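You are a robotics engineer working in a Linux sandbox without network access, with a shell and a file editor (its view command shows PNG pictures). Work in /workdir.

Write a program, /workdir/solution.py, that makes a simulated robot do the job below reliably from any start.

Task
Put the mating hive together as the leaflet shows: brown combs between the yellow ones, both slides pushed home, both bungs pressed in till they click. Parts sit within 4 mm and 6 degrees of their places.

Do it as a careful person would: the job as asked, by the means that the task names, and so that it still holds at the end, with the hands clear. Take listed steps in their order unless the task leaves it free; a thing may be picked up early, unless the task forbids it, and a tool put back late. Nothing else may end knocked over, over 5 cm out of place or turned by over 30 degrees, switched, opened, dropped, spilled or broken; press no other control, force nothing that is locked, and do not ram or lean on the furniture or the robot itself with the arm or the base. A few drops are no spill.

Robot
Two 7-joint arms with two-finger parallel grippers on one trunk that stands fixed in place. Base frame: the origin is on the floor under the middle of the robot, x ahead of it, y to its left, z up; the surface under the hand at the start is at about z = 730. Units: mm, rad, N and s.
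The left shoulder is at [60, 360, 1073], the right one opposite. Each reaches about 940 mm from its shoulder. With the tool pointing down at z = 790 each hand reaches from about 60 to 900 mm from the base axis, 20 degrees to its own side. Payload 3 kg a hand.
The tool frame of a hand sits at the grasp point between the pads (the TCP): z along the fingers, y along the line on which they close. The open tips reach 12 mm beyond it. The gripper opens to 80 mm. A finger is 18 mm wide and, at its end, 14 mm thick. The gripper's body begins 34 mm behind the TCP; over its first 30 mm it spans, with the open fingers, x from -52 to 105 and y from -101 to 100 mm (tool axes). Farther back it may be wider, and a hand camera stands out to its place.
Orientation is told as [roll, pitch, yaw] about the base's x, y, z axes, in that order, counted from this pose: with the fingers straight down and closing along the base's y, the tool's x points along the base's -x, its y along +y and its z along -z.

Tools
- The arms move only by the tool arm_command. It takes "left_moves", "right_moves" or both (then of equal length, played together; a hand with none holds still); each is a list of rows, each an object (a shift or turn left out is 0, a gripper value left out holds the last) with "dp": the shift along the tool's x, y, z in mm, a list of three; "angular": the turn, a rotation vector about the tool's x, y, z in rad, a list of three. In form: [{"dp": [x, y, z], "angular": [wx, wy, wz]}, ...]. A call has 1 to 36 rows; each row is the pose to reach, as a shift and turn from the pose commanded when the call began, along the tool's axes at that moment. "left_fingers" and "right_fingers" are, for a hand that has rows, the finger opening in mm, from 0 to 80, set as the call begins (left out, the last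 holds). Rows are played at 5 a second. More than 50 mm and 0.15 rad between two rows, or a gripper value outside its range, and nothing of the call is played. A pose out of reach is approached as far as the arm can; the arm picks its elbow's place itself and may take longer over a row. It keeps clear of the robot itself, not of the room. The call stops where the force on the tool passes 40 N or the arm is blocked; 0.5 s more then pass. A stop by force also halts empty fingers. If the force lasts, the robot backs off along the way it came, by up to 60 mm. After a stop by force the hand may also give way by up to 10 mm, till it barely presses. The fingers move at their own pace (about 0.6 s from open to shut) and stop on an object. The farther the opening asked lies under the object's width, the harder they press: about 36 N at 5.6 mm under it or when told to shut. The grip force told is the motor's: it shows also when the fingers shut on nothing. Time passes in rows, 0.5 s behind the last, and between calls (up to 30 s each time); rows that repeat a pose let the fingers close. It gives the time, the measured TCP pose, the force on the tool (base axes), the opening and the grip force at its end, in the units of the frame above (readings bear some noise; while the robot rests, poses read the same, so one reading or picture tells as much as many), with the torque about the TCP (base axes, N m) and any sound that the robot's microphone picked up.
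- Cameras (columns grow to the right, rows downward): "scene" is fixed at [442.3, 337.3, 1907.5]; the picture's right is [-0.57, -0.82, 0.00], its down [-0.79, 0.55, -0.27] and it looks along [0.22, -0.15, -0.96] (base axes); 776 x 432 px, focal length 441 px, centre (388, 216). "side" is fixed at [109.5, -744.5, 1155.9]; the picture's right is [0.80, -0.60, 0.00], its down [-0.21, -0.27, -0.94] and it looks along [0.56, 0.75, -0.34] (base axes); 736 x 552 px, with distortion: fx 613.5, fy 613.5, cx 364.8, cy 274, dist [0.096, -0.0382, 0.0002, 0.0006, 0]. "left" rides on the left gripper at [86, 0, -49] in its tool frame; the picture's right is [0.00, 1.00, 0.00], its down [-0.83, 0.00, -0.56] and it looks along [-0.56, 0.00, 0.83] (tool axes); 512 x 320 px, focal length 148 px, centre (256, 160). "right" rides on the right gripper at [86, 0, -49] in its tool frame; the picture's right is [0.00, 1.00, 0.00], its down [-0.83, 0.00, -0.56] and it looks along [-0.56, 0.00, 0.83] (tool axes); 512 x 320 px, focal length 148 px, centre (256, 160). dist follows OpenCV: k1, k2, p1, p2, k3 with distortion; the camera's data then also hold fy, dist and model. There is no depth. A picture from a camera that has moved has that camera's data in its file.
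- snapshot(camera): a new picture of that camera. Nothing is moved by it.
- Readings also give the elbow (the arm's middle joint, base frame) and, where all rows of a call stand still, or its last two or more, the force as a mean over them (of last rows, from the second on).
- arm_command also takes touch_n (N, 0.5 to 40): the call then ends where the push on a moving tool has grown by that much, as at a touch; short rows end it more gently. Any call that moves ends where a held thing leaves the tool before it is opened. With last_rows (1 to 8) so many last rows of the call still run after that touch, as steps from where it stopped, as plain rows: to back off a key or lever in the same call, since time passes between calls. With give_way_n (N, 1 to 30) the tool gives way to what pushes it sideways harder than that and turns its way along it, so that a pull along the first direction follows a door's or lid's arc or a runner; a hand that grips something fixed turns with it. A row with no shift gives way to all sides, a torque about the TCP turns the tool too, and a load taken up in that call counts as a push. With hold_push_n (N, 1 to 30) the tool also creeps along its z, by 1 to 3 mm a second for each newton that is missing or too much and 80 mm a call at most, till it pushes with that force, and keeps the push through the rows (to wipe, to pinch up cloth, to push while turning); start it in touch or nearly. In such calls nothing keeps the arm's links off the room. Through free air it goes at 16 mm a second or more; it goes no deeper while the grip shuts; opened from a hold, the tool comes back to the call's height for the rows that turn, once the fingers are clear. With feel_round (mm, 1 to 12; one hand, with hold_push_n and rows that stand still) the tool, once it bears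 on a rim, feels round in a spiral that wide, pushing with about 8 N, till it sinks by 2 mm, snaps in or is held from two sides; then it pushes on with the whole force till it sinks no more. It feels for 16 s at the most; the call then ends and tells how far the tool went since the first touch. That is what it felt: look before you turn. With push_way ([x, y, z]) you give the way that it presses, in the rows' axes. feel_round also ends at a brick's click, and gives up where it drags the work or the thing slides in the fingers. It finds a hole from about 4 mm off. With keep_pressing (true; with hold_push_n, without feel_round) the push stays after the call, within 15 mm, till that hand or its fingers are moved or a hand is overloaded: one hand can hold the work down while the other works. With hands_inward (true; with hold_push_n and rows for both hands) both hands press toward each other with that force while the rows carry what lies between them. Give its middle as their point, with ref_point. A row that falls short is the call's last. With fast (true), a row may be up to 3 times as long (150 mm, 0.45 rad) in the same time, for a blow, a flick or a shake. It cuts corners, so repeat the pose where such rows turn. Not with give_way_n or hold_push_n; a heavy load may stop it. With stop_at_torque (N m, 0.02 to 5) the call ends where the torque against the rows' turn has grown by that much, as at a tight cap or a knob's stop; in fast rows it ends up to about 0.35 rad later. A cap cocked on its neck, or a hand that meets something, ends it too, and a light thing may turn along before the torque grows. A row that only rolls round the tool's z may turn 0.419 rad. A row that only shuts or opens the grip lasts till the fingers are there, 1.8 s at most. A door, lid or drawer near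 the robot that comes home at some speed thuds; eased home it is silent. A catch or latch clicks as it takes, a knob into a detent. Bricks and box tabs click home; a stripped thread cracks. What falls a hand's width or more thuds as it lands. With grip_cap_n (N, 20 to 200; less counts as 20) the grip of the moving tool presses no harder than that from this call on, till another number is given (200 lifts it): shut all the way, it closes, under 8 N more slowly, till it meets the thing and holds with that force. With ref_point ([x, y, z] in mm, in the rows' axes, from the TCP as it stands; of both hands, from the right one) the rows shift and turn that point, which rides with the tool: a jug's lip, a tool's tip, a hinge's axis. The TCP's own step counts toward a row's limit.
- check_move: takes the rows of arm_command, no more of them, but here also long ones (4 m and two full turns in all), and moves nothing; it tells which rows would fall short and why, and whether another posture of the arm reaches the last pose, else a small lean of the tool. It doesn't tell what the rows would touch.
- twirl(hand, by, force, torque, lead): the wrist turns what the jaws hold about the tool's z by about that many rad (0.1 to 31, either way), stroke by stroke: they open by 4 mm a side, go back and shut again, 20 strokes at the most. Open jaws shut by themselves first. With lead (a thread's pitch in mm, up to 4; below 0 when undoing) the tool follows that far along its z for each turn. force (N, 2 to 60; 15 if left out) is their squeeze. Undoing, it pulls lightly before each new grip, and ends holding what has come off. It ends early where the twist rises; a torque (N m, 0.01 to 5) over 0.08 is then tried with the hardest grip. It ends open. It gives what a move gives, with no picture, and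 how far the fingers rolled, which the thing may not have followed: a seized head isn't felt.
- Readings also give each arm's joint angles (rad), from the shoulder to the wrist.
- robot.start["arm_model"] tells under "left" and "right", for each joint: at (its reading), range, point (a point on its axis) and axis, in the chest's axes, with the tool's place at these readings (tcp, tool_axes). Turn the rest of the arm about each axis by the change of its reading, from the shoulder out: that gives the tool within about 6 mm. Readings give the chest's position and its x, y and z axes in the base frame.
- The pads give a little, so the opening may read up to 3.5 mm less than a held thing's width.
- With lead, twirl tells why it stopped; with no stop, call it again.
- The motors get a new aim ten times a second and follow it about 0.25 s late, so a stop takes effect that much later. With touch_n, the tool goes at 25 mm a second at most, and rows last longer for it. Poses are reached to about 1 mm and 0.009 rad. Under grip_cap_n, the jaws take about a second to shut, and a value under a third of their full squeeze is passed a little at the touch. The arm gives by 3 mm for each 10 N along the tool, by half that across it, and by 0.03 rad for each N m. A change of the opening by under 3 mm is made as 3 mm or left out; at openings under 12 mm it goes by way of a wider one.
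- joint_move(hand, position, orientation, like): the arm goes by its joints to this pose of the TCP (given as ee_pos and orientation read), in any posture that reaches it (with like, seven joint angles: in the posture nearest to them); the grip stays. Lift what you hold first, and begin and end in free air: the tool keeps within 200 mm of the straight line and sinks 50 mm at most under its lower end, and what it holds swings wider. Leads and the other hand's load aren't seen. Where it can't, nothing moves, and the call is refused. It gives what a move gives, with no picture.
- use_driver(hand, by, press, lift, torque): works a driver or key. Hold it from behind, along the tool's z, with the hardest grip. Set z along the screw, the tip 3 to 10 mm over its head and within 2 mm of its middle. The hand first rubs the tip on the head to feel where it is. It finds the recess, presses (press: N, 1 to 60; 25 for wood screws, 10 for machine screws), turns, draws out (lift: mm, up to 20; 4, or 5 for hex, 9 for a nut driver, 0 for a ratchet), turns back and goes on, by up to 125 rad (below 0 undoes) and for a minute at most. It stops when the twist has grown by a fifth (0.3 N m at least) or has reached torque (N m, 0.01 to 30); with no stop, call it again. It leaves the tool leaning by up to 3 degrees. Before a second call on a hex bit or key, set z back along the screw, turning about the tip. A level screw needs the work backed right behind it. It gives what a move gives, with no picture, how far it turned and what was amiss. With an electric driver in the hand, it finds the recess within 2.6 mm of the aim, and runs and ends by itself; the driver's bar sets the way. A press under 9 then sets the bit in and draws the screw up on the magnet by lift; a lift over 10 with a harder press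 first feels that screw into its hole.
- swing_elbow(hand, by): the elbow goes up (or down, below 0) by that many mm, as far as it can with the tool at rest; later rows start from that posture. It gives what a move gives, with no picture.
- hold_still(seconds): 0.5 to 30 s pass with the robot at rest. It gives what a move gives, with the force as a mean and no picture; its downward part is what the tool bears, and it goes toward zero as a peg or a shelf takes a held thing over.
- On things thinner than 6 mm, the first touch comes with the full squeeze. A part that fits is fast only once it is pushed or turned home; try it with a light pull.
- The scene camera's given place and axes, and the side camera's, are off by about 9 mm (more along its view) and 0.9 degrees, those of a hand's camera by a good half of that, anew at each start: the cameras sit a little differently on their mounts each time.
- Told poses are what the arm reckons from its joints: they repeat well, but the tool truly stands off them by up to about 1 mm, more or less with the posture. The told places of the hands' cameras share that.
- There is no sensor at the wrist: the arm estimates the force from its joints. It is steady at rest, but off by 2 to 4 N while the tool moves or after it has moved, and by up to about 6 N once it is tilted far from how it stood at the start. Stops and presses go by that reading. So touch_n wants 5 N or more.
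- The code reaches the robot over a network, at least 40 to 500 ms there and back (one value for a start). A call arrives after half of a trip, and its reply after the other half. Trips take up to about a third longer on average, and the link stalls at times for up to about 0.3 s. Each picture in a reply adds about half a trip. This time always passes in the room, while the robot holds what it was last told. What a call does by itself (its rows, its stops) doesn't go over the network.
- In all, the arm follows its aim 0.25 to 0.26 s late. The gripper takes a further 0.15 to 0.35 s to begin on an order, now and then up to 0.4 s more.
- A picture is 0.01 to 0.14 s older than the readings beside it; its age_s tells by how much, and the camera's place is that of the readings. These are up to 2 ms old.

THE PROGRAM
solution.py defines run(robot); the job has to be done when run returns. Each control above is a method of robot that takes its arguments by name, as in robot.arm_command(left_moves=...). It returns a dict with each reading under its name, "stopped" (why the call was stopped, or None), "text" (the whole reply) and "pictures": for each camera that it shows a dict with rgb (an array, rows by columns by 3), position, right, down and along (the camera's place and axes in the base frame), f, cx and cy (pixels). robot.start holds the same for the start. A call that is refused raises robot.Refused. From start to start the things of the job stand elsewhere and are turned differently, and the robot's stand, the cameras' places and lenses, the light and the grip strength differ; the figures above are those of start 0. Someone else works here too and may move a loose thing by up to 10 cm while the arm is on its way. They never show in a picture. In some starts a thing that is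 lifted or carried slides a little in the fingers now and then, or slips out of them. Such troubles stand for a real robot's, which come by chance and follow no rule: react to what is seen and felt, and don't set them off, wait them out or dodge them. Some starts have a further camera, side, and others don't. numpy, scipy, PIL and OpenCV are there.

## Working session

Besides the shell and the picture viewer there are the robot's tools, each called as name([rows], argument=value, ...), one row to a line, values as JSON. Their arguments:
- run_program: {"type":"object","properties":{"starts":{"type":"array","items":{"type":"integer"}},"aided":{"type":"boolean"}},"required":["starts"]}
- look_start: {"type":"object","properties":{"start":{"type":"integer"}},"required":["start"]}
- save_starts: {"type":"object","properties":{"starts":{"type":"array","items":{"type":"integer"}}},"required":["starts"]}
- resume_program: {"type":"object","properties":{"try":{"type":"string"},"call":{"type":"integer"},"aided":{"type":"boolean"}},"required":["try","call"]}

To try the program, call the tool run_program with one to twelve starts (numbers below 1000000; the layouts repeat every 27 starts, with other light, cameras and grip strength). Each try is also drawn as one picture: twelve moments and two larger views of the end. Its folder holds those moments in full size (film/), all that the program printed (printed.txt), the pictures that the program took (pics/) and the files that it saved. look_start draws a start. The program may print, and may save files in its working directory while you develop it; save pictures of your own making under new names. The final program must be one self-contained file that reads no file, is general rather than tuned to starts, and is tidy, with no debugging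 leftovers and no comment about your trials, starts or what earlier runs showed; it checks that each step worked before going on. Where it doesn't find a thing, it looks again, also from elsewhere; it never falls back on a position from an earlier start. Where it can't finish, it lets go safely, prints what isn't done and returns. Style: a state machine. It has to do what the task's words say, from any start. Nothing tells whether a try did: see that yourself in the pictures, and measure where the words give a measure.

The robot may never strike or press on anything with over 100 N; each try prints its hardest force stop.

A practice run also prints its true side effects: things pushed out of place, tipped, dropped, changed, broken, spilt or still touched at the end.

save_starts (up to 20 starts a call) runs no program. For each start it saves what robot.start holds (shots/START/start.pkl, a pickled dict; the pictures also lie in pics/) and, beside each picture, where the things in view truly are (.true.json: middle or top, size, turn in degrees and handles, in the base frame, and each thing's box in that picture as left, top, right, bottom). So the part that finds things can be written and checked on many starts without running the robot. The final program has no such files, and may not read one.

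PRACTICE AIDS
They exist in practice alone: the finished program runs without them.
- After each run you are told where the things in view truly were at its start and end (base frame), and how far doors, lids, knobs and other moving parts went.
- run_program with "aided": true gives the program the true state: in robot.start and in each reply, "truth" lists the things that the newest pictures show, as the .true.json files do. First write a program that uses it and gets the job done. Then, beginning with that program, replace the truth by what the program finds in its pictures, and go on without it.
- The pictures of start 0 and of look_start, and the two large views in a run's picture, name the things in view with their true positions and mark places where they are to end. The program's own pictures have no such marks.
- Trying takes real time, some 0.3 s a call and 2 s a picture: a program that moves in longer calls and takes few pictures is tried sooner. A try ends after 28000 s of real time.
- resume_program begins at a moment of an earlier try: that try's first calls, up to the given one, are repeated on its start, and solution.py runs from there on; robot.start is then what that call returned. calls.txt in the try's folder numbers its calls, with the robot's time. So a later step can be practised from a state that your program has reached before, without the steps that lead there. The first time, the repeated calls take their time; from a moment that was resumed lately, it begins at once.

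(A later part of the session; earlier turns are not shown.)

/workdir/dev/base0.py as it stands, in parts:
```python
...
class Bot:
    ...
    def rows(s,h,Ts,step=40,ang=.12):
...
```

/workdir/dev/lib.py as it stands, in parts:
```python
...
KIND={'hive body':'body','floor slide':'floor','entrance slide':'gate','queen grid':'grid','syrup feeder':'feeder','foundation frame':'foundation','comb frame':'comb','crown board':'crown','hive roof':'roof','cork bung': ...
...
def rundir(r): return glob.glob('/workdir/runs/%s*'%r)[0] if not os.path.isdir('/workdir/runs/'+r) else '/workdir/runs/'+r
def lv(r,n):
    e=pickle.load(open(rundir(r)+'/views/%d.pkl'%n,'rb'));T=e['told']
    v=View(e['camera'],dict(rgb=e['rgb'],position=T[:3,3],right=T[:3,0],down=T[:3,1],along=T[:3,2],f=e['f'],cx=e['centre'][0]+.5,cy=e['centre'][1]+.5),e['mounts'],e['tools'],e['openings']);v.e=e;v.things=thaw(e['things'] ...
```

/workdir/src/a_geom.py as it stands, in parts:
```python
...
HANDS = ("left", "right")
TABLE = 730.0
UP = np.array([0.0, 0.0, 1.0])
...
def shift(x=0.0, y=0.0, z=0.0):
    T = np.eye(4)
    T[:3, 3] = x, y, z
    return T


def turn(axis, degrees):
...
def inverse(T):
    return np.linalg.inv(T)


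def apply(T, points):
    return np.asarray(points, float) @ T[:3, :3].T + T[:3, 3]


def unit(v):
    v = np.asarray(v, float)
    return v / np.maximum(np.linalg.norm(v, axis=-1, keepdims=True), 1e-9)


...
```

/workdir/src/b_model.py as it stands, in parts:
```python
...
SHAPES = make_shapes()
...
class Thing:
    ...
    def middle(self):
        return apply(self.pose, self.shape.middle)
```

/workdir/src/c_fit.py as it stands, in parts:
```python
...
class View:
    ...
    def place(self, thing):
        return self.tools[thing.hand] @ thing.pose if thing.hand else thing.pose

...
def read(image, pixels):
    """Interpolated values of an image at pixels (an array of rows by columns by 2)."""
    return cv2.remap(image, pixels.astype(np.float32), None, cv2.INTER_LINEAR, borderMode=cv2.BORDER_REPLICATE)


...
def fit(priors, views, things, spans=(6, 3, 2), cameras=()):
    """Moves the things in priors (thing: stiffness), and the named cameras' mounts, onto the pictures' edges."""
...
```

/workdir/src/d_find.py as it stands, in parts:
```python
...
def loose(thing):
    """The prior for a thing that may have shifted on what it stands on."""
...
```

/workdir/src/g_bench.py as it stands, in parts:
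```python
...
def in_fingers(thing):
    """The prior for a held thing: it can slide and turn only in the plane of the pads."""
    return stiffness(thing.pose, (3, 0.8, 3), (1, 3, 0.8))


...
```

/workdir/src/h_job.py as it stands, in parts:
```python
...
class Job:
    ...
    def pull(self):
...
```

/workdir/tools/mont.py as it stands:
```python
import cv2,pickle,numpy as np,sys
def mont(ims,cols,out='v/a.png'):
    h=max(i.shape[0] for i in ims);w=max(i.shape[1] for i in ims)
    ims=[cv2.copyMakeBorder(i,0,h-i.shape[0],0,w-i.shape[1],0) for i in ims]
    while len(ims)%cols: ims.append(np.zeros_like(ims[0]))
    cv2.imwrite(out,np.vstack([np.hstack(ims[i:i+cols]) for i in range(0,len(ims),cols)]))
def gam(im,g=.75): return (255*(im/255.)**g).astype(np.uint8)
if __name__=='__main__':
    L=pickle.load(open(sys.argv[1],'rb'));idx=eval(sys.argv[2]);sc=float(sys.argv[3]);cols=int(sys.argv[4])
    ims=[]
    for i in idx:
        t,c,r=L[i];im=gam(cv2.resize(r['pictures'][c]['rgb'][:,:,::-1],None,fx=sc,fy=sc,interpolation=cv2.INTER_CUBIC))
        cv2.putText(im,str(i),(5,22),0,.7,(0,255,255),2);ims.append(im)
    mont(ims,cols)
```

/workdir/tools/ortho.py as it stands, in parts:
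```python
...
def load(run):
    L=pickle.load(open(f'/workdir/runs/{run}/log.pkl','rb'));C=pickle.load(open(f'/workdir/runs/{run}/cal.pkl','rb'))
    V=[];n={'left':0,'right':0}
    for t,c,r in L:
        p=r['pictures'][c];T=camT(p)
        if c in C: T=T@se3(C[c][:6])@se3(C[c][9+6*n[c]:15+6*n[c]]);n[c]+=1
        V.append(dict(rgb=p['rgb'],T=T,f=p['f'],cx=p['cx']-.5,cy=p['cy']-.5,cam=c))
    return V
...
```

```bash
cd /workdir && grep -A14 "^APPROACH \[yellow frame by the grid" runs/019_start8/log.txt | cut -c1-200| head -16; grep -A12 "^CARRY \[roof" runs/019_start4/log.txt | cut -c1-250| head -12;grep " plan roof" runs/019_start4/log.txt | head -2; dev/lg 019_start13 66 34 | cut -c1-130
```

```text
APPROACH [yellow frame by the grid] #355 546s cpu47
     #356 554s l 31r {'left_fingers': 80.0} [490.1, 399.3, 1060.8] F[0.0, 0.7, 0.8] op79.9 
     #357 559s r 25r {'right_fingers': 28.0} [607.4, 196.0, 918.3] F[-1.3, -1.2, -0.8] op27.4 
   see v[358, 359] rack m0.56 p0.50 n553 d[ 1.4 -1.4  0. ] 0.1deg err[ 1.4 -0.3  0.2] yaw81/-98 tilt0
   see v[358, 359] foundation m0.78 p0.10 n94 d[0. 0. 0.] 0.0deg err[ 0.2 -1.  -0. ] yaw81/-98 tilt0
yellow frame by the grid: the foundation isn't where it was
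RECOVER [yellow frame by the grid] #359 559s cpu48
   TRUE [('foundation', [609.0, 195.0, 794.0], -98.0, 0), ('foundation', [620.0, 274.0, 794.0], -98.0, 0)]
     #361 562s r 4r {'right_fingers': 39.4} [607.5, 195.8, 918.3] F[-1.3, -1.2, -0.8] op39.6 
     #362 564s r 8r  [607.3, 195.4, 988.3] F[-1.3, -2.2, -3.2] op39.6 
SEARCH [yellow frame by the grid] #362 564s cpu48
     #365 566s l 13r {'left_fingers': 80.0} [532.1, 360.9, 1068.6] F[-0.3, -0.2, 0.5] op79.9 ['left hand out of reach, approached as far as the arm can: row 5 (row 5: the arm would meet the other arm;
yellow frame by the grid: the left arm stopped: out of reach
RECOVER [yellow frame by the grid] #365 566s cpu48
   TRUE [('foundation', [609.0, 195.0, 794.0], -98.0, 0), ('foundation', [620.0, 274.0, 794.0], -98.0, 0)]
CARRY [roof] #810 1354s cpu77
     #811 1356s r 8r  [852.6, -340.0, 835.6] F[0.7, -0.7, -6.1] op18.0 
     #812 1361s r 24r  [764.1, -47.1, 977.0] F[0.6, -0.9, -4.2] op18.0 ['right hand out of reach, approached as far as the arm can: row 20 (row 20: joint 1 at its end (1 is at the shoulder); short by 25.0 mm and 0.0 rad)']
roof: the right arm stopped: out of reach
RECOVER [roof] #812 1361s cpu77
   TRUE [('roof', [764.0, -51.0, 939.0], -91.0, 0)]
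     #814 1363s r 4r {'right_fingers': 0.0} [764.0, -47.3, 977.1] F[0.5, -0.8, -4.1] op18.0 
     #815 1364s r 8r  [764.1, -48.2, 985.3] F[0.7, -1.3, -4.0] op18.0 ['right hand out of reach, approached as far as the arm can: row 2 (row 2: joint 1 at its end (1 is at the shoulder); short by 6.0 mm and 0.0 rad)']
roof: the right arm stopped: out of reach
RECOVER [roof] #815 1364s cpu77
   TRUE [('roof', [764.0, -52.0, 947.0], -91.0, 0)]
     #817 1366s r 4r {'right_fingers': 0.0} [764.1, -48.2, 985.2] F[0.8, -1.4, -4.1] op18.0 
   plan roof right (851.5 -343.8 730.0 y87.4 l0.0) -> (742.6 23.7 844.3 y90.1 l0.2) grip [ 0.  0. 84.] tilt 10
INSERT [floor slide] #67 156s cpu25
   see v[68, 69] floor(held) m0.73 p0.60 n172 d[ 0.  -0.  -0.5] 0.2deg err[ 1.7 -0.4  0.7] yaw-94/-95 tilt0
   see v[68, 69] body m0.66 p0.76 n253 d[ 0.8 -0.4  0. ] 0.1deg err[ 1.6 -1.1  0.4] yaw-94/-94 tilt0
     #70 160s r 9r {touch_n: 9} [608.1, 76.2, 754.8] F[1.6, -0.3, -1.5] op23.6 
     #71 161s r 2r {touch_n: 9} [608.1, 76.2, 754.9] F[1.6, -0.3, -1.4] op23.6 
   see v[72, 73] floor(held) m0.70 p0.66 n191 d[ 1.6  0.7 -1.7] 1.0deg err[0.3 0.6 1.1] yaw-94/-94 tilt0
   see v[72, 73] body m0.71 p0.73 n270 d[ 0.  -0.1  0. ] 0.3deg err[ 1.6 -1.2  0.4] yaw-94/-94 tilt0
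     #74 164s r 2r {touch_n: 9} [611.0, 76.5, 754.9] F[2.0, 0.2, -1.7] op23.6 
   see v[75, 76] floor(held) m0.69 p0.66 n176 d[-0.8  0.3  0. ] 0.3deg err[0.8 0.2 1.2] yaw-95/-95 tilt1
   see v[75, 76] body m0.72 p0.74 n248 d[-0.2  0.2  0. ] 0.3deg err[ 1.4 -1.   0.4] yaw-94/-94 tilt0
     #77 167s r 2r {touch_n: 9} [609.7, 76.1, 755.8] F[1.1, 0.6, -1.4] op23.6 
   see v[78, 79] floor(held) m0.69 p0.63 n176 d[ 0.3  0.  -0.1] 0.2deg err[0.2 0.4 2. ] yaw-94/-95 tilt1
   see v[78, 79] body m0.71 p0.74 n245 d[0.  0.1 0. ] 0.2deg err[ 1.4 -0.9  0.5] yaw-94/-94 tilt0
     #80 172s r 13r {touch_n: 8} [623.8, 75.4, 755.8] F[-1.6, 1.2, -1.2] op23.6 
   see v[81, 82] floor(held) m0.68 p0.62 n166 d[0.  0.  0.4] 0.3deg err[0.4 0.3 1.5] yaw-94/-95 tilt1
   see v[81, 82] body m0.73 p0.74 n245 d[10.5 -1.5  0. ] 0.5deg err[ 1.9 -1.4  0.5] yaw-95/-95 tilt0
     #83 176s r 3r {touch_n: 9} [621.2, 77.1, 755.3] F[0.9, -0.4, -2.0] op23.6 
   see v[84, 85] floor(held) m0.70 p0.62 n176 d[-0.1  0.1  0.1] 0.2deg err[0.9 0.4 1.4] yaw-95/-96 tilt1
   see v[84, 85] body m0.72 p0.74 n245 d[-0.   0.1  0. ] 0.1deg err[ 1.8 -1.3  0.5] yaw-95/-95 tilt0
     #86 181s r 13r {touch_n: 8} [633.1, 75.9, 755.6] F[-1.3, 0.9, -0.4] op23.6 
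   see v[87, 88] floor(held) m0.66 p0.62 n178 d[ 0.2  0.  -0.1] 0.3deg err[0.6 1.  1.4] yaw-95/-96 tilt1
   see v[87, 88] body m0.71 p0.76 n247 d[ 9.5 -1.4  0. ] 0.8deg err[ 1.3 -0.7  0.5] yaw-96/-96 tilt0
     #89 184s r 4r {touch_n: 9} [630.2, 79.8, 756.0] F[0.6, 0.4, -1.5] op23.6 
   see v[90, 91] floor(held) m0.68 p0.62 n192 d[ 0.7  0.1 -0.9] 0.6deg err[-0.2  0.4  1.9] yaw-95/-96 tilt1
   see v[90, 91] body m0.72 p0.75 n250 d[ 0.2 -0.3  0. ] 0.1deg err[ 1.5 -1.   0.5] yaw-96/-96 tilt0
     #92 187s r 2r {touch_n: 9} [630.9, 79.2, 756.4] F[-0.6, -0.2, -1.2] op23.6 
   see v[93, 94] floor(held) m0.66 p0.62 n193 d[-0.3 -0.1  0.7] 0.2deg err[-0.1  1.1  1.3] yaw-96/-97 tilt1
   see v[93, 94] body m0.72 p0.74 n249 d[-0.2  0.1  0. ] 0.1deg err[ 1.3 -0.9  0.5] yaw-96/-96 tilt0
     #95 190s r 2r {touch_n: 9} [630.9, 78.1, 756.5] F[0.5, 0.7, -2.1] op23.6 
   see v[96, 97] floor(held) m0.66 p0.63 n193 d[ 0.2  0.5 -0.9] 0.3deg err[-0.5  1.4  2.2] yaw-96/-97 tilt1
   see v[96, 97] body m0.71 p0.76 n250 d[0.2 0.2 0. ] 0.1deg err[ 1.5 -0.8  0.5] yaw-96/-96 tilt0
     #98 195s r 13r {touch_n: 8} [644.3, 77.0, 755.5] F[-1.1, 0.8, -1.3] op23.6 
   see v[99, 100] floor(held) m0.63 p0.62 n180 d[ 0.7  0.4 -0.4] 0.2deg err[-0.9  1.8  2.1] yaw-95/-97 tilt1
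   see v[99, 100] body m0.73 p0.74 n240 d[10.8 -2.   0. ] 1.1deg err[ 1.2 -0.8  0.5] yaw-97/-97 tilt0
```

```bash
cd /workdir && grep -B9 -m1 "passed its limit" runs/019_start16/log.txt | cut -c1-200; grep -A14 "^GRIP \[crown" runs/019_start16/log.txt | head -8 | cut -c1-200; python - <<'E'
import pickle
s=pickle.load(open('shots/0/start.pkl','rb'))
for h in('left','right'):print([(j['at'],j['range']) for j in s['arm_model'][h]['joints']] if 'joints' in s['arm_model'][h] else s['arm_model'][h])
E
for s in 0 16 25 4 9 8; do echo $s $(sed -n '/^INSERT \[floor/,/^RELEASE/p' runs/019_start$s/log.txt | grep -c "touch_n': 8") $(sed -n '/^INSERT \[entr/,/^RE/p' runs/019_start$s/log.txt | grep -c "touch_n': 8") $(sed -n '/^INSERT \[queen/,/^RE/p' runs/019_start$s/log.txt | grep -c "touch_n': 8") $(sed -n '/^INSERT \[brown/,/^RE/p' runs/019_start$s/log.txt | grep -c "touch_n': 8"); done; grep -A30 "^INSERT \[roof" runs/019_start25/log.txt | cut -c1-150
```

```text
     #331 675s l 7r {'touch_n': 9} [742.6, -11.9, 883.2] F[-2.2, 1.4, -1.2] op55.7 
     #332 677s l 2r {'touch_n': 9} [742.6, -12.0, 883.3] F[-2.1, 1.3, -1.1] op55.7 
   see v[333, 334] crown(held) m0.67 p0.32 n333 d[0.1 0.2 0.1] 0.2deg err[-0.3 -0.7  0.9] yaw-94/85 tilt0
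   see v[333, 334] body m0.77 p0.79 n213 d[-0.   0.2 -0. ] 0.0deg err[ 0.5 -0.1 -0. ] yaw-94/-94 tilt0
     #335 680s l 7r {'touch_n': 8} [742.9, -12.0, 878.4] F[-2.3, 1.1, -0.4] op55.7 
   see v[336, 337] crown(held) m0.70 p0.32 n332 d[-0.1  0.2  0.1] 0.1deg err[ 0.  -0.5  0.9] yaw-94/86 tilt0
   see v[336, 337] body m0.77 p0.82 n221 d[ 0.3 -0.2  0. ] 0.1deg err[ 0.9 -0.2 -0. ] yaw-94/-94 tilt0
     #338 684s l 6r {'touch_n': 7} [743.3, -12.2, 878.1] F[-3.1, 2.1, 5.2] op55.7 
RELEASE [crown board] #338 684s cpu51
     #339 685s l 4r {'left_fingers': 78.0} [743.1, -12.2, 877.3] F[-2.2, 0.0, 2.9] op69.6 ['stops so far: 1, the hardest at 40 N', 'stopped in row 1 (left hand): the force on the tool passed its limit
GRIP [crown board] #290 585s cpu48
     #291 588s l 6r  [809.2, 399.9, 779.3] F[-2.5, 0.2, -0.6] op40.1 
   see v[292] crown m0.10 p0.15 n171 d[0. 0. 0.] 0.0deg err[-60.9  61.9  -0.4] yaw-78/101 tilt0
crown board: the crown isn't where it was
RECOVER [crown board] #292 588s cpu48
   TRUE [('crown', [871.0, 338.0, 743.0], 101.0, 0)]
     #294 591s l 4r {'left_fingers': 52.1} [809.3, 399.8, 779.5] F[-2.1, 0.1, -0.5] op52.1 
     #295 594s l 8r  [809.3, 399.8, 849.8] F[-1.2, 0.8, -2.2] op52.1 
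{'at': [0.25237, -0.16755, 0.08535, 2.2136, 0.01798, 1.09624, 0.32777], 'range': [[-2.86234, 2.86234], [-1.72788, 1.72788], [-2.86234, 2.86234], [0.10472, 3.03687], [-2.86234, 2.86234], [-0.57596, 3.12414], [-3.64774, 2.07694]], 'point': [[60.0, 360.0, 0.0], [60.0, 360.0, 0.0], [9.0, 373.1, 311.6], [85.7, 346.1, 325.3], [444.1, 222.3, 222.7], [444.1, 222.3, 222.7], [527.2, 193.8, 115.6]], 'axis': [[0.0, 0.0, -1.0], [0.2496, 0.9683, 0.0], [0.1614, -0.0416, -0.986], [0.3301, 0.9438, 0.0142], [-0.8412, 0.2873, 0.4581], [0.3224, 0.9466, -0.0018], [0.0019, 0.0013, 1.0]], 'slides': [False, False, False, False, False, False, False], 'tcp': [527.0, 193.7, 15.6], 'tool_axes': [[-1.0, 0.0004, 0.0019], [0.0004, 1.0, -0.0013], [-0.0019, -0.0013, -1.0]]}
{'at': [0.21991, 0.24749, 0.07627, 1.71496, -0.0192, 1.17932, 0.29967], 'range': [[-2.86234, 2.86234], [-1.72788, 1.72788], [-2.86234, 2.86234], [0.10472, 3.03687], [-2.86234, 2.86234], [-0.57596, 3.12414], [-3.64774, 2.07694]], 'point': [[60.0, -360.0, 0.0], [60.0, -360.0, 0.0], [135.5, -343.1, 306.4], [212.0, -319.6, 286.2], [581.5, -206.4, 216.2], [581.5, -206.4, 216.2], [665.6, -180.1, 109.3]], 'axis': [[0.0, 0.0, 1.0], [-0.2181, 0.9759, 0.0], [0.239, 0.0534, 0.9696], [-0.2897, 0.9569, 0.0187], [0.8829, 0.2747, -0.3809], [-0.2967, 0.955, 0.0009], [0.0004, 0.001, -1.0]], 'slides': [False, False, False, False, False, False, False], 'tcp': [665.6, -180.0, 9.3], 'tool_axes': [[-1.0, -0.0015, -0.0004], [-0.0015, 1.0, 0.001], [0.0004, 0.001, -1.0]]}
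0 1 1 1 3
16 2 1 1 3
25 6 10 1 3
4 1 1 4 3
9 1 2 0 0
8 1 0 1 3
INSERT [roof] #652 1024s cpu69
   see v[653, 654] roof(held) m0.68 p0.60 n303 d[ 1.5  0.7 -1. ] 0.3deg err[-0.7  3.2  0.6] yaw-89/-90 tilt0
   see v[653, 654] body m0.61 p0.56 n101 d[-0.5  1.6 -0. ] 0.0deg err[-1.2  0.8 -0.3] yaw-89/-90 tilt0
     #655 1027s r 10r {'touch_n': 9} [729.1, -9.8, 949.4] F[3.6, -0.1, -3.7] op17.9 
     #656 1028s r 2r {'touch_n': 9} [729.1, -9.8, 949.4] F[3.5, 0.0, -3.6] op17.9 
   see v[657, 658] roof(held) m0.65 p0.64 n289 d[ 0.9 -0.3 -0.1] 0.0deg err[-0.9  2.3 -0.1] yaw-89/-90 tilt1
   see v[657, 658] body m0.59 p0.59 n92 d[-0.5  1.8 -0. ] 0.0deg err[-1.7  2.6 -0.3] yaw-89/-90 tilt0
     #659 1030s r 3r {'touch_n': 9} [728.3, -7.1, 948.7] F[3.4, -1.3, -4.0] op17.9 
   see v[660, 661] roof(held) m0.66 p0.66 n289 d[-0.1 -0.1 -0.2] 0.0deg err[-0.5  2.1  0.4] yaw-89/-90 tilt1
   see v[660, 661] body m0.59 p0.59 n80 d[ 1.1 -2.2  0. ] 0.0deg err[-0.6  0.4 -0.3] yaw-89/-90 tilt0
     #662 1032s r 3r {'touch_n': 9} [729.4, -9.6, 948.7] F[2.4, -1.0, -2.9] op17.9 
   see v[663, 664] roof(held) m0.65 p0.66 n286 d[-0.3  0.3 -0. ] 0.1deg err[-1.   1.6  0.5] yaw-89/-90 tilt0
   see v[663, 664] body m0.57 p0.60 n92 d[-0.7  1.6 -0. ] 0.1deg err[-1.3  2.  -0.3] yaw-89/-90 tilt0
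     #665 1035s r 13r {'touch_n': 8} [729.3, -7.7, 947.0] F[2.3, 1.1, -2.4] op17.9 ['stopped in row 9 (right hand): TOUCH']
     #666 1037s r 5r  [728.7, -8.0, 949.4] F[4.0, 0.6, -3.3] op17.9 
   see v[667, 668] roof(held) m0.65 p0.64 n292 d[ 0.3  0.2 -0. ] 0.3deg err[-0.9  2.2  0.2] yaw-89/-89 tilt0
   see v[667, 668] body m0.57 p0.59 n92 d[-0.   0.3 -0. ] 0.1deg err[-1.3  2.3 -0.3] yaw-89/-90 tilt0
     #669 1038s r 2r {'touch_n': 9} [729.1, -8.1, 949.1] F[3.7, -0.5, -1.1] op17.9 
   see v[670, 671] roof(held) m0.65 p0.66 n292 d[ 0.2 -0.1 -0.1] 0.1deg err[-0.9  1.9 -0.1] yaw-89/-89 tilt1
   see v[670, 671] body m0.56 p0.59 n87 d[ 0.5 -1.4  0. ] 0.0deg err[-0.8  0.9 -0.3] yaw-89/-90 tilt0
     #672 1040s r 2r {'touch_n': 9} [729.9, -8.8, 949.3] F[4.0, -0.3, -1.0] op17.9 
   see v[673, 674] roof(held) m0.65 p0.64 n294 d[0.2 0.  0.2] 0.0deg err[-1.1  2.1  0.9] yaw-89/-89 tilt1
   see v[673, 674] body m0.58 p0.59 n94 d[-0.7  1.1 -0. ] 0.1deg err[-1.5  2.  -0.3] yaw-89/-90 tilt0
     #675 1042s r 2r {'touch_n': 9} [729.1, -7.6, 949.2] F[3.3, 0.0, -0.9] op17.9 
   see v[676, 677] roof(held) m0.66 p0.65 n292 d[-0.2  0.1  0. ] 0.0deg err[-0.9  1.5  0.8] yaw-89/-89 tilt1
   see v[676, 677] body m0.56 p0.58 n85 d[ 0.8 -2.1  0. ] 0.1deg err[-0.6 -0.2 -0.3] yaw-89/-90 tilt0
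     #678 1045s r 14r {'touch_n': 8} [729.2, -10.6, 947.8] F[1.8, 0.0, -0.4] op17.9 ['stopped in row 9 (right hand): TOUCH']
     #679 1046s r 5r  [729.6, -10.2, 950.1] F[2.5, 1.6, -2.6] op17.9 
   see v[680, 681] roof(held) m0.65 p0.64 n289 d[0.2 0.2 0. ] 0.1deg err[-1.   1.5  0.7] yaw-89/-90 tilt0
   see v[680, 681] body m0.58 p0.59 n92 d[-0.5  1.7 -0. ] 0.0deg err[-1.1  1.5 -0.3] yaw-89/-90 tilt0
     #682 1048s r 2r {'touch_n': 9} [730.1, -8.4, 949.3] F[1.6, 0.3, -3.5] op17.9 
```

```bash
cd /workdir && cat > dev/cases.py <<'E'
exec(open('/workdir/dev/lib.py').read())
import re
def cases(pat,kinds=None,states=None):
    for d in sorted(glob.glob('/workdir/runs/'+pat)):
        r=d.split('/')[-1];st=step=hand=None;seen=set()
        for l in open(d+'/log.txt'):
            m=re.match(r'([A-Z_]+) \[(.*)\]',l)
            if m:st,step=m[1],m[2]
            m=re.match(r'   plan \w+ (\w+)',l)
            if m:hand=m[1]
            m=re.match(r'   see v(\[.*?\]) (\w+)(\(held\))? ',l)
            if m and (not kinds or m[2] in kinds) and (not states or st in states):
                key=(st,step,m[2])
                if key in seen:continue
                seen.add(key);yield dict(run=r,ns=eval(m[1]),kind=m[2],held=bool(m[3]),state=st,step=step,hand=hand)
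def setup(c):
    V=[lv(c['run'],n) for n in c['ns']];th=V[0].things;tool=V[0].tools[c['hand']]
    t=min((t for t in th if t.kind==c['kind'] and bool(t.hand)==c['held']),key=lambda t:np.linalg.norm(apply(V[0].place(t),t.shape.middle)-tool[:3,3]))
    U=[u for v in V for u in v.e['truth'] if KIND.get(u['name'])==t.kind];m=apply(V[0].place(t),t.shape.middle)
    u=min(U,key=lambda u:np.linalg.norm(m-u['centre'])) if U else None
    if u and np.linalg.norm(m-u['centre'])>12:u=None
    return V,th,t,u,tool
E
cat > /tmp/t.py <<'E'
exec(open('/workdir/dev/cases.py').read())
np.set_printoptions(suppress=True,precision=1)
R={}
for c in cases('019*',states=('GRIP',)):
    V,th,t,u,tool=setup(c)
    if not u:continue
    fit({t:loose(t)},V,th,(4,2));e=t.middle-u['centre']
    f=unit(-tool[:3,0]*[1,1,0]);et=np.array([e@f,e@np.cross(UP,f),e[2]])
    R.setdefault(c['kind'],[]).append(et);R.setdefault(c['run'][4:]+c['hand'][0],[]).append(et)
for k,v in R.items():print(k,len(v),'fwd/side/up',np.mean(v,0),np.std(v,0))
E
OMP_NUM_THREADS=1 python /tmp/t.py
```

```text
floor 8 fwd/side/up [ 1.7  0.2 -0.3] [0.7 0.5 0. ]
start0r 4 fwd/side/up [ 0.7  0.5 -0.1] [1.1 0.2 0.1]
block 13 fwd/side/up [ 1.1  0.4 -0.2] [1.9 0.5 0. ]
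start0l 14 fwd/side/up [-0.1  0.6 -0.4] [0.6 0.5 0.5]
gate 7 fwd/side/up [ 1.1  0.4 -0.4] [1.1 0.5 0.5]
body 9 fwd/side/up [0.4 0.4 0.3] [1.4 0.6 0.1]
grid 6 fwd/side/up [-0.4  0.4 -0.3] [0.7 0.6 0.3]
feeder 6 fwd/side/up [ 1.6  0.3 -0. ] [0.5 0.8 0. ]
rack 29 fwd/side/up [-0.3  0.3  0.1] [0.5 0.7 0.1]
comb 18 fwd/side/up [ 0.1  0.3 -0.8] [0.7 0.8 0.4]
foundation 11 fwd/side/up [ 0.6  0.4 -0.9] [1.  0.7 0.3]
crown 5 fwd/side/up [ 1.1 -0.3 -0.4] [1.  1.3 0.1]
start13r 1 fwd/side/up [ 2.6 -0.4 -0.3] [0. 0. 0.]
start16r 7 fwd/side/up [ 0.2 -0.2 -0.1] [0.9 0.4 0.4]
start16l 13 fwd/side/up [ 0.7 -0.2 -0.3] [1.2 0.9 0.5]
bung 10 fwd/side/up [-1.3  0.5  0.3] [0.7 0.6 0. ]
roof 5 fwd/side/up [ 2.7  0.7 -0.3] [2.8 0.8 0. ]
start25r 7 fwd/side/up [ 0.1  0.1 -0. ] [2.2 0.6 0.3]
start25l 14 fwd/side/up [-0.4  0.7 -0.3] [0.7 0.7 0.5]
start4r 8 fwd/side/up [0.5 0.3 0. ] [1.6 0.3 0.3]
start4l 14 fwd/side/up [ 0.4 -0.2 -0.4] [1.1 0.6 0.6]
start6r 8 fwd/side/up [ 2.  1. -0.] [2.3 0.2 0.3]
start6l 13 fwd/side/up [ 0.   0.3 -0.5] [0.5 0.5 0.6]
start8l 12 fwd/side/up [ 0.8  0.5 -0.1] [0.9 0.7 0.4]
start8r 8 fwd/side/up [-0.8  1.2  0. ] [1.2 0.5 0.4]
start9l 3 fwd/side/up [ 3.1 -0.  -0.1] [1.3 0.5 0.2]
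start9r 1 fwd/side/up [ 3.  -0.3  0.4] [0. 0. 0.]
```

```bash
cd /workdir && cat dev/fitdims.py | head -70; head -30 dev/dims.py
```

```text
exec(open('/workdir/dev/env.py').read())
def fitdims(kind,groups_fn,free,prior=3):
    """joint fit of dims and poses"""
    for it in range(3):
        things,groups=groups_fn()
        groups=[g for g in groups if g.thing.kind==kind]
        sh=shape_of(kind);base=np.vstack([c for _,c in solids(kind)]);dC=[]
        for k in free:
            d=dict(DIMS[kind]);d[k]+=.01;dC.append((np.vstack([c for _,c in solids(kind,d)])-base)/.01)
        dC=np.array(dC);ths=list({id(g.thing):g.thing for g in groups}.values());n=len(free)
        A=np.zeros((n+6*len(ths),)*2);b=np.zeros(len(A));A[:n,:n]=np.eye(n)/prior**2
        for i,t in enumerate(ths):A[n+6*i:n+6*i+6,n+6*i:n+6*i+6]=things[t]
        for g in groups:
            miss,w,J,_=g.pull(1.0 if it<2 else .7);src=sh.edge_source[g.index];i,j,f=src[:,0].astype(int),src[:,1].astype(int),src[:,2:3]
            Jd=np.einsum('knc,nc->nk',dC[:,i]*(1-f)+dC[:,j]*f,J[:,:3]);k=[id(t) for t in ths].index(id(g.thing))
            idx=np.r_[:n,n+6*k:n+6*k+6];JJ=np.c_[Jd,J];A[np.ix_(idx,idx)]+=JJ.T*w@JJ;b[idx]+=JJ.T*w@miss
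        x=np.linalg.solve(A,b);sd=np.sqrt(np.diag(np.linalg.inv(A)))
        for k,v in zip(free,x):DIMS[kind][k]+=v
        _S.pop(kind)
        for t in ths:t.shape=shape_of(kind)
    print(kind,' '.join('%s=%.1f(%.1f)'%(k,DIMS[kind][k],s) for k,s in zip(free,sd)),'match',[round(float(t.match),2) for t in ths],flush=True)
COLOURS=["table","blue","red","green","white","wood","brown","cork","dark","metal","any"]
DIMS=dict(
body=dict(L=136,W=69,H=125,Li=122,Wi=55,Wr=62,zl=111,zb=8,zs=13,sl=100,zf=18,lx=172,lw=50,lz=17,ro=37,ri=25,rg=31,rz=70,rx=145,rc=141.5,gx=63,gg=3,gw=5,gy=50,gz=110,n0=-34.5,pitch=35,ng=9,nz=117,ny=56,dz=30,dw=22),
floor=dict(w=98,y0=-51.5,y1=79.5,z0=0,z1=4,bw=106,by=-57.5,bz=12,hw=12,hy=-79.5,hz=20,c=6),
gate=dict(t=2,w=30,h=74,tx=24,tw=7,tz=54,tt=74),
grid=dict(t=2,w=54,h=104),
feeder=dict(a=24,b=52,h=98,t=2.5,bw=4,bz=84,bt=98,c=2),
comb=dict(t=8,l=61,h=92,bz=82,w=50,bt=7),
crown=dict(L=136,W=69,t=6,hx=82,r=13,hl=27,hw=7,hz=26),
bung=dict(R=17,h=23,z=11,r=12.5),
roof=dict(L=152,rw=9,h=90,rz=66,W=88,ez=32,et=3,pz=71,SL=146,SW=78,sz=32,L2=152),
block=dict(a=45,b=65,h=26,s=25,g=2.6,z=6),
rack=dict(L=100,W=69,Wi=55,Wr=63,H=107,zl=100,zb=6,ng=9,nz=106,ny=56,e=97),
leaflet=dict(w=210,h=297,lean=25),
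)
class D:
    def __init__(s,d): s.__dict__.update(d)
def solids(name,dims=None):
    d=D(dims or DIMS[name])
    if name=='body':
        n=[d.n0+d.pitch*k for k in range(-2,3)]
        teeth=[(-d.Li,n[0]-d.ng)]+[(a+d.ng,b-d.ng) for a,b in zip(n,n[1:])]+[(n[-1]+d.ng,n[-1]+d.ng+8.5)]
        return [box('wood',(-d.L,d.L),(-d.W,d.W),(0,d.zb)),box('wood',(-d.lx,-d.L),(-d.lw,d.lw),(0,d.lz)),
            box('blue',(d.Li,d.L),(-d.W,d.W),(d.zb,d.H)),box('blue',(-d.L,-d.Li),(-d.W,d.W),(d.zb,d.H)),
            box('any',(-d.Li,d.Li),(-d.Wi,d.Wi),(d.zs,d.zf)),box('dark',(-d.sl,d.sl),(-d.W-.03,-d.W+1),(d.zb,d.zs)),
            box('dark',(-d.L-.03,-d.L+1),(-d.dw,d.dw),(d.lz,d.dz))]+mirrored(1,
            box('blue',(-d.Li,d.Li),(d.Wi,d.W),(d.zb,d.zl)),box('blue',(-d.Li,d.Li),(d.Wr,d.W),(d.zl,d.H)),
            box('metal',(-d.rx,-d.rc),(d.ri,d.ro),(d.lz,d.rz)),box('metal',(-d.rc,-d.L),(d.rg,d.ro),(d.lz,d.rz)),
            box('wood',(d.gx-d.gg-d.gw,d.gx-d.gg),(d.gy,d.Wi),(d.zf,d.gz)),box('wood',(d.gx+d.gg,d.gx+d.gg+d.gw),(d.gy,d.Wi),(d.zf,d.gz)),
            *[box('metal',t,(d.ny,d.Wr),(d.zl,d.nz)) for t in teeth])
```

```bash
cd /workdir && cat > dev/refine.py <<'E'
exec(open('/workdir/dev/cases.py').read())
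np.set_printoptions(suppress=True,precision=1,linewidth=200)
ASYM={'floor':1,'gate':0}
P={};DC={}
for k,sh in SHAPES.items():
    if k in('leaflet',):continue
    C=sh.corners;rows=[]
    for ax in range(3):
        sym=ax<2 and ASYM.get(k)!=ax;v=np.round(abs(C[:,ax]) if sym else C[:,ax],1)
        if k in('bung','crown') and ax<2:
            keep=np.isin(v,(136,69,27,7.3)) if k=='crown' else np.zeros(len(v),bool)
        else: keep=np.ones(len(v),bool)
        for val in np.unique(v[keep]):
            if sym and val==0:continue
            d=np.zeros_like(C);m=(v==val)&keep;d[m,ax]=np.sign(C[m,ax]) if sym else 1;P[k,'xyz'[ax],val]=len(P);rows.append(d)
    if k=='bung':
        r=np.hypot(C[:,0],C[:,1]);d=np.zeros_like(C);d[r>15,:2]=unit(C[r>15,:2]);P[k,'r',16.8]=len(P);rows.append(d)
    if k=='crown':
        m=(C[:,2]==1)|(C[:,2]==6.03);d=np.zeros_like(C);d[m,0]=np.sign(C[m,0]);P[k,'hole',80]=len(P);rows.append(d)
        d=np.zeros_like(C);d[m,:2]=unit(C[m,:2]-np.c_[80*np.sign(C[m,0]),0*C[m,0]]);P[k,'r',13]=len(P);rows.append(d)
    DC[k]=np.array(rows)
N=len(P);M={};blocks=[];done={}
for c in cases(sys.argv[1],states=('GRIP','APPROACH','INSERT','CHECK')):
    V,th,t,u,tool=setup(c)
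    if not u or (t.kind in('rack','body') and done.setdefault((c['run'],t.kind,c['state']),[]).append(1) is None and len(done[c['run'],t.kind,c['state']])>5):continue
    pr=in_fingers(t) if t.hand else loose(t)
    G=fit({t:pr},V,th,(4,2))
    if t.match<.45:continue
    idx=[i for key,i in P.items() if key[0]==t.kind];n=len(idx);A=np.zeros((n+18,n+18));b=np.zeros(n+18)
    pose=V[0].place(t);R=pose[:3,:3];mid=t.shape.middle.copy();e=np.array(u['centre'])-apply(pose,mid)
    if t.rests:e[2]=TABLE-pose[2,3]
    else:e[2]-=u['size'][2]/2-mid[2] if t.kind!='gate' else 0
    W=R.T@np.diag([.8**-2,.8**-2,.5**-2])@R;A[n:n+3,n:n+3]+=W;b[n:n+3]+=W@R.T@e
    A[n+3:n+6,n+3:n+6]+=np.diag(np.radians([.15,.15,2] if t.rests else [1,1,2])**-2)
    for g in G:
        miss,w,J,Jc=g.pull(.9);w=w*.3;src=t.shape.edge_source[g.index];i,j,f=src[:,0].astype(int),src[:,1].astype(int),src[:,2:3]
        Jd=np.einsum('knc,nc->nk',DC[t.kind][:,i]*(1-f)+DC[t.kind][:,j]*f,J[:,:3]);o=n+6+6*HANDS.index(g.view.camera)
        I=np.r_[:n+6,o:o+6];JJ=np.c_[Jd,J,Jc];A[np.ix_(I,I)]+=JJ.T*w@JJ;b[I]+=JJ.T*w@miss
    k=np.r_[:n,n+6:n+18];p=np.r_[n:n+6];X=A[np.ix_(k,p)]@np.linalg.inv(A[np.ix_(p,p)])
    m=M.setdefault(c['run'],len(M));blocks.append((np.r_[idx,N+12*m:N+12*m+12],A[np.ix_(k,k)]-X@A[np.ix_(p,k)],b[k]-X@b[p]))
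A=np.diag(np.r_[np.ones(N)/1.5**2,np.tile(np.r_[np.ones(3),np.ones(3)/np.radians(.2)**2],2*len(M))]);b=np.zeros(len(A))
for I,a,c in blocks:A[np.ix_(I,I)]+=a;b[I]+=c
x=np.linalg.solve(A,b);sd=np.sqrt(np.diag(np.linalg.inv(A)));print(len(blocks))
for k in DC:print(k,' '.join('%s%g%+.1f'%(key[1],key[2],x[i]) for key,i in P.items() if key[0]==k and sd[i]<.6 and abs(x[i])>.15))
mm=x[N:].reshape(-1,6)*np.r_[1,1,1,57.3,57.3,57.3];print(np.round(mm.mean(0),2).tolist(),np.round(mm.std(0),2).tolist())
E
OMP_NUM_THREADS=1 python dev/refine.py '019*'
```

```text
468
body x10.7+0.3 x24.3-0.5 x45.7+0.2 x56-0.3 x59-0.6 x59.3-0.5 x65-0.7 x68-0.3 x94.3-0.5 x142+0.4 x171.5+0.3 y25+0.2 y31-0.3 z0+0.8 z8-0.7 z16.5+0.2 z69.5-0.2 z110+0.2
floor x11.3+0.3 x98+0.6 x105.5-0.4 y-31.3+0.7 y-7.5+0.2 z0+0.9 z14.5+0.6
gate x-23.6+0.3 y29.8-0.2 z0+0.4 z74-0.4
grid y54+0.2 z104-0.5
feeder x21.4-0.3 x21.5-0.6 x23.7-0.7 y49.5-0.4 y51.7-0.7 z0+2.0 z98+0.6
comb x7.4+0.4 y50-0.4 z92-0.4
foundation x7.4+0.4 y50-1.0 z92+0.5
crown x136+0.5 z0+1.4 z6+1.2 z25+1.3 hole80+0.2
bung z0-0.3 z9-1.3 z22.7-0.6
roof x152-0.2 x152.5+0.5 y88.2+0.5 z34+0.3 z71+1.0 z89.3+0.4
block y64.8-0.5 z0+1.5 z25.7+0.2
rack x30.7+0.6 x49.3-0.2 x70.7+0.2 x97.5+0.2 x99.6+0.2 y55.3+0.5 y55.6+0.2 y62+0.2 z0+2.7 z6-0.8 z100-0.3 z106.5-0.2
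[-0.24, 0.07, -0.44, 0.04, 0.02, -0.0] [0.46, 0.43, 0.41, 0.07, 0.05, 0.04]
```

```bash
cd /workdir && cat > dev/rel.py <<'E'
exec(open('/workdir/dev/lib.py').read())
for r in sys.argv[2:]:
    out=[];last=None;B=None
    for n in sorted(int(f[:-4]) for f in os.listdir(rundir(r)+'/views')):
        T={KIND.get(t['name']):t for t in pickle.load(open(rundir(r)+'/views/%d.pkl'%n,'rb'))['truth']}
        if 'body' in T and sys.argv[1] in T:
            b=T['body'];p=apply(inverse(shift(*b['centre'])@turn('z',b['yaw'])@shift(18,0,-62.5)),T[sys.argv[1]]['centre'])
            if last is None or abs(p-last).max()>1.6:out.append('#%d(%.0f %.0f %.0f|%d,%d)'%(n,*p,*b['centre'][:2]));last=p
    print(r,' '.join(out[-9:]))
E
python dev/rel.py floor 019_start{0,4,8,9,16,25}; dev/lg 019_start8 44 26 | cut -c1-150
```

```text
019_start0 #2(-45 -215 10|847,42) #32(1 -158 44|847,42) #36(2 -154 18|847,42) #39(1 -140 20|847,42) #42(1 -41 18|847,42) #52(-1 -21 18|849,42) #92(-0 -26 18|757,28)
019_start4 #2(31 -189 10|828,88) #32(-1 -158 44|828,88) #36(-0 -154 18|828,88) #39(-0 -139 20|828,88) #42(0 -42 20|828,88) #52(0 -22 18|830,88) #65(1 -28 18|819,12) #105(-1 -35 18|741,47)
019_start8 #32(-2 -199 20|847,-12) #38(-2 -197 10|847,-12) #65(-4 -200 10|847,-12) #81(-2 -156 44|847,-12) #85(-0 -154 20|847,-12) #88(3 -139 18|848,-12) #91(1 -42 18|848,-12) #101(-0 -22 18|849,-12) #213(0 -26 18|741,-12)
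019_start9 #2(-20 -177 10|797,-114) #41(-0 -156 44|797,-114) #45(1 -154 20|797,-114) #48(0 -140 20|797,-114) #51(-0 -43 18|797,-114) #61(-1 -21 18|799,-114) #74(-1 -28 18|839,-57)
019_start16 #2(7 -197 10|808,29) #32(-2 -157 44|808,29) #36(-2 -153 18|808,29) #39(1 -144 18|813,29) #42(-0 -153 18|813,29) #45(-0 -140 18|813,29) #48(-0 -42 20|813,29) #58(-1 -22 18|815,29) #98(-1 -27 18|742,10)
019_start25 #78(-2 -140 18|873,23) #81(3 -151 18|873,23) #90(-1 -139 18|875,23) #93(2 -149 18|875,23) #96(2 -151 18|875,23) #99(-1 -139 18|877,23) #102(-0 -40 18|878,21) #112(-1 -21 18|880,19) #273(-0 -26 18|730,6)
CARRY [floor slide] #47 108s cpu24
     #48 110s r 8r  [579.7, -0.8, 769.1] F[-1.4, -2.0, -2.3] op0.0 [stopped in row 8 (right hand): the held thing left the tool; the commanded pose is
floor slide: the right arm stopped: stopped in row 8 (right hand): the held thing left the tool; the commanded pose is now the measured one
RECOVER [floor slide] #48 110s cpu24
   TRUE [(floor, [650.0, 0.0, 740.0], -90.0, 0)]
     #50 111s r 4r {fingers: 0.0} [579.6, -0.8, 769.0] F[-1.3, -2.0, -2.2] op0.0 
     #51 113s r 4r {fingers: 30.0} [579.6, -0.8, 769.0] F[-1.4, -2.0, -2.3] op30.0 
SEARCH [floor slide] #52 115s cpu24
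   found floor (601.4 -0.1 730.0 y-90.1 l0.0) 0.7880749959568719 err[-0.5 -0.2 -0.3] yaw-90/-90 tilt0
PLAN [floor slide] #54 115s cpu24
   plan floor right (601.4 -0.1 730.0 y-90.1 l0.0) -> (776.0 -19.9 738.6 y-98.6 l0.0) grip [  0. -22.  17.] tilt 22
APPROACH [floor slide] #54 115s cpu24
     #56 118s r 3r {fingers: 45.0} [579.3, -0.0, 816.7] F[-1.7, -1.0, -0.7] op45.1 
   see v[57, 58] floor m0.77 p0.67 n285 d[-0.1 -0.1 -0. ] 0.0deg err[-0.6 -0.3 -0.3] yaw-90/-90 tilt0
GRIP [floor slide] #58 118s cpu24
   see v[60] floor m0.74 p0.69 n242 d[0.4 0.2 0. ] 0.1deg err[-0.2 -0.1 -0.3] yaw-90/-90 tilt0
     #61 123s r 13r {touch_n: 9} [579.8, 0.1, 747.1] F[-0.4, -2.5, -0.6] op45.1 
     #62 125s r 4r {fingers: 0.0} [579.8, -0.1, 747.0] F[-0.5, -1.4, 0.0] op23.7 
CARRY [floor slide] #62 125s cpu24
     #64 129s r 14r  [580.0, -1.2, 822.6] F[-1.3, -1.1, -2.5] op0.0 [stopped in row 4 (right hand): the held thing left the tool; the commanded pose i
floor slide: the right arm stopped: stopped in row 4 (right hand): the held thing left the tool; the commanded pose is now the measured one
RECOVER [floor slide] #64 129s cpu25
   TRUE [(floor, [647.0, 2.0, 740.0], -91.0, 0)]
     #66 130s r 4r {fingers: 0.0} [580.1, -1.2, 822.6] F[-1.4, -1.7, -2.6] op0.0 
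     #67 132s r 4r {fingers: 30.0} [580.1, -1.2, 822.7] F[-1.4, -1.6, -2.6] op30.0 
SEARCH [floor slide] #68 134s cpu25
```

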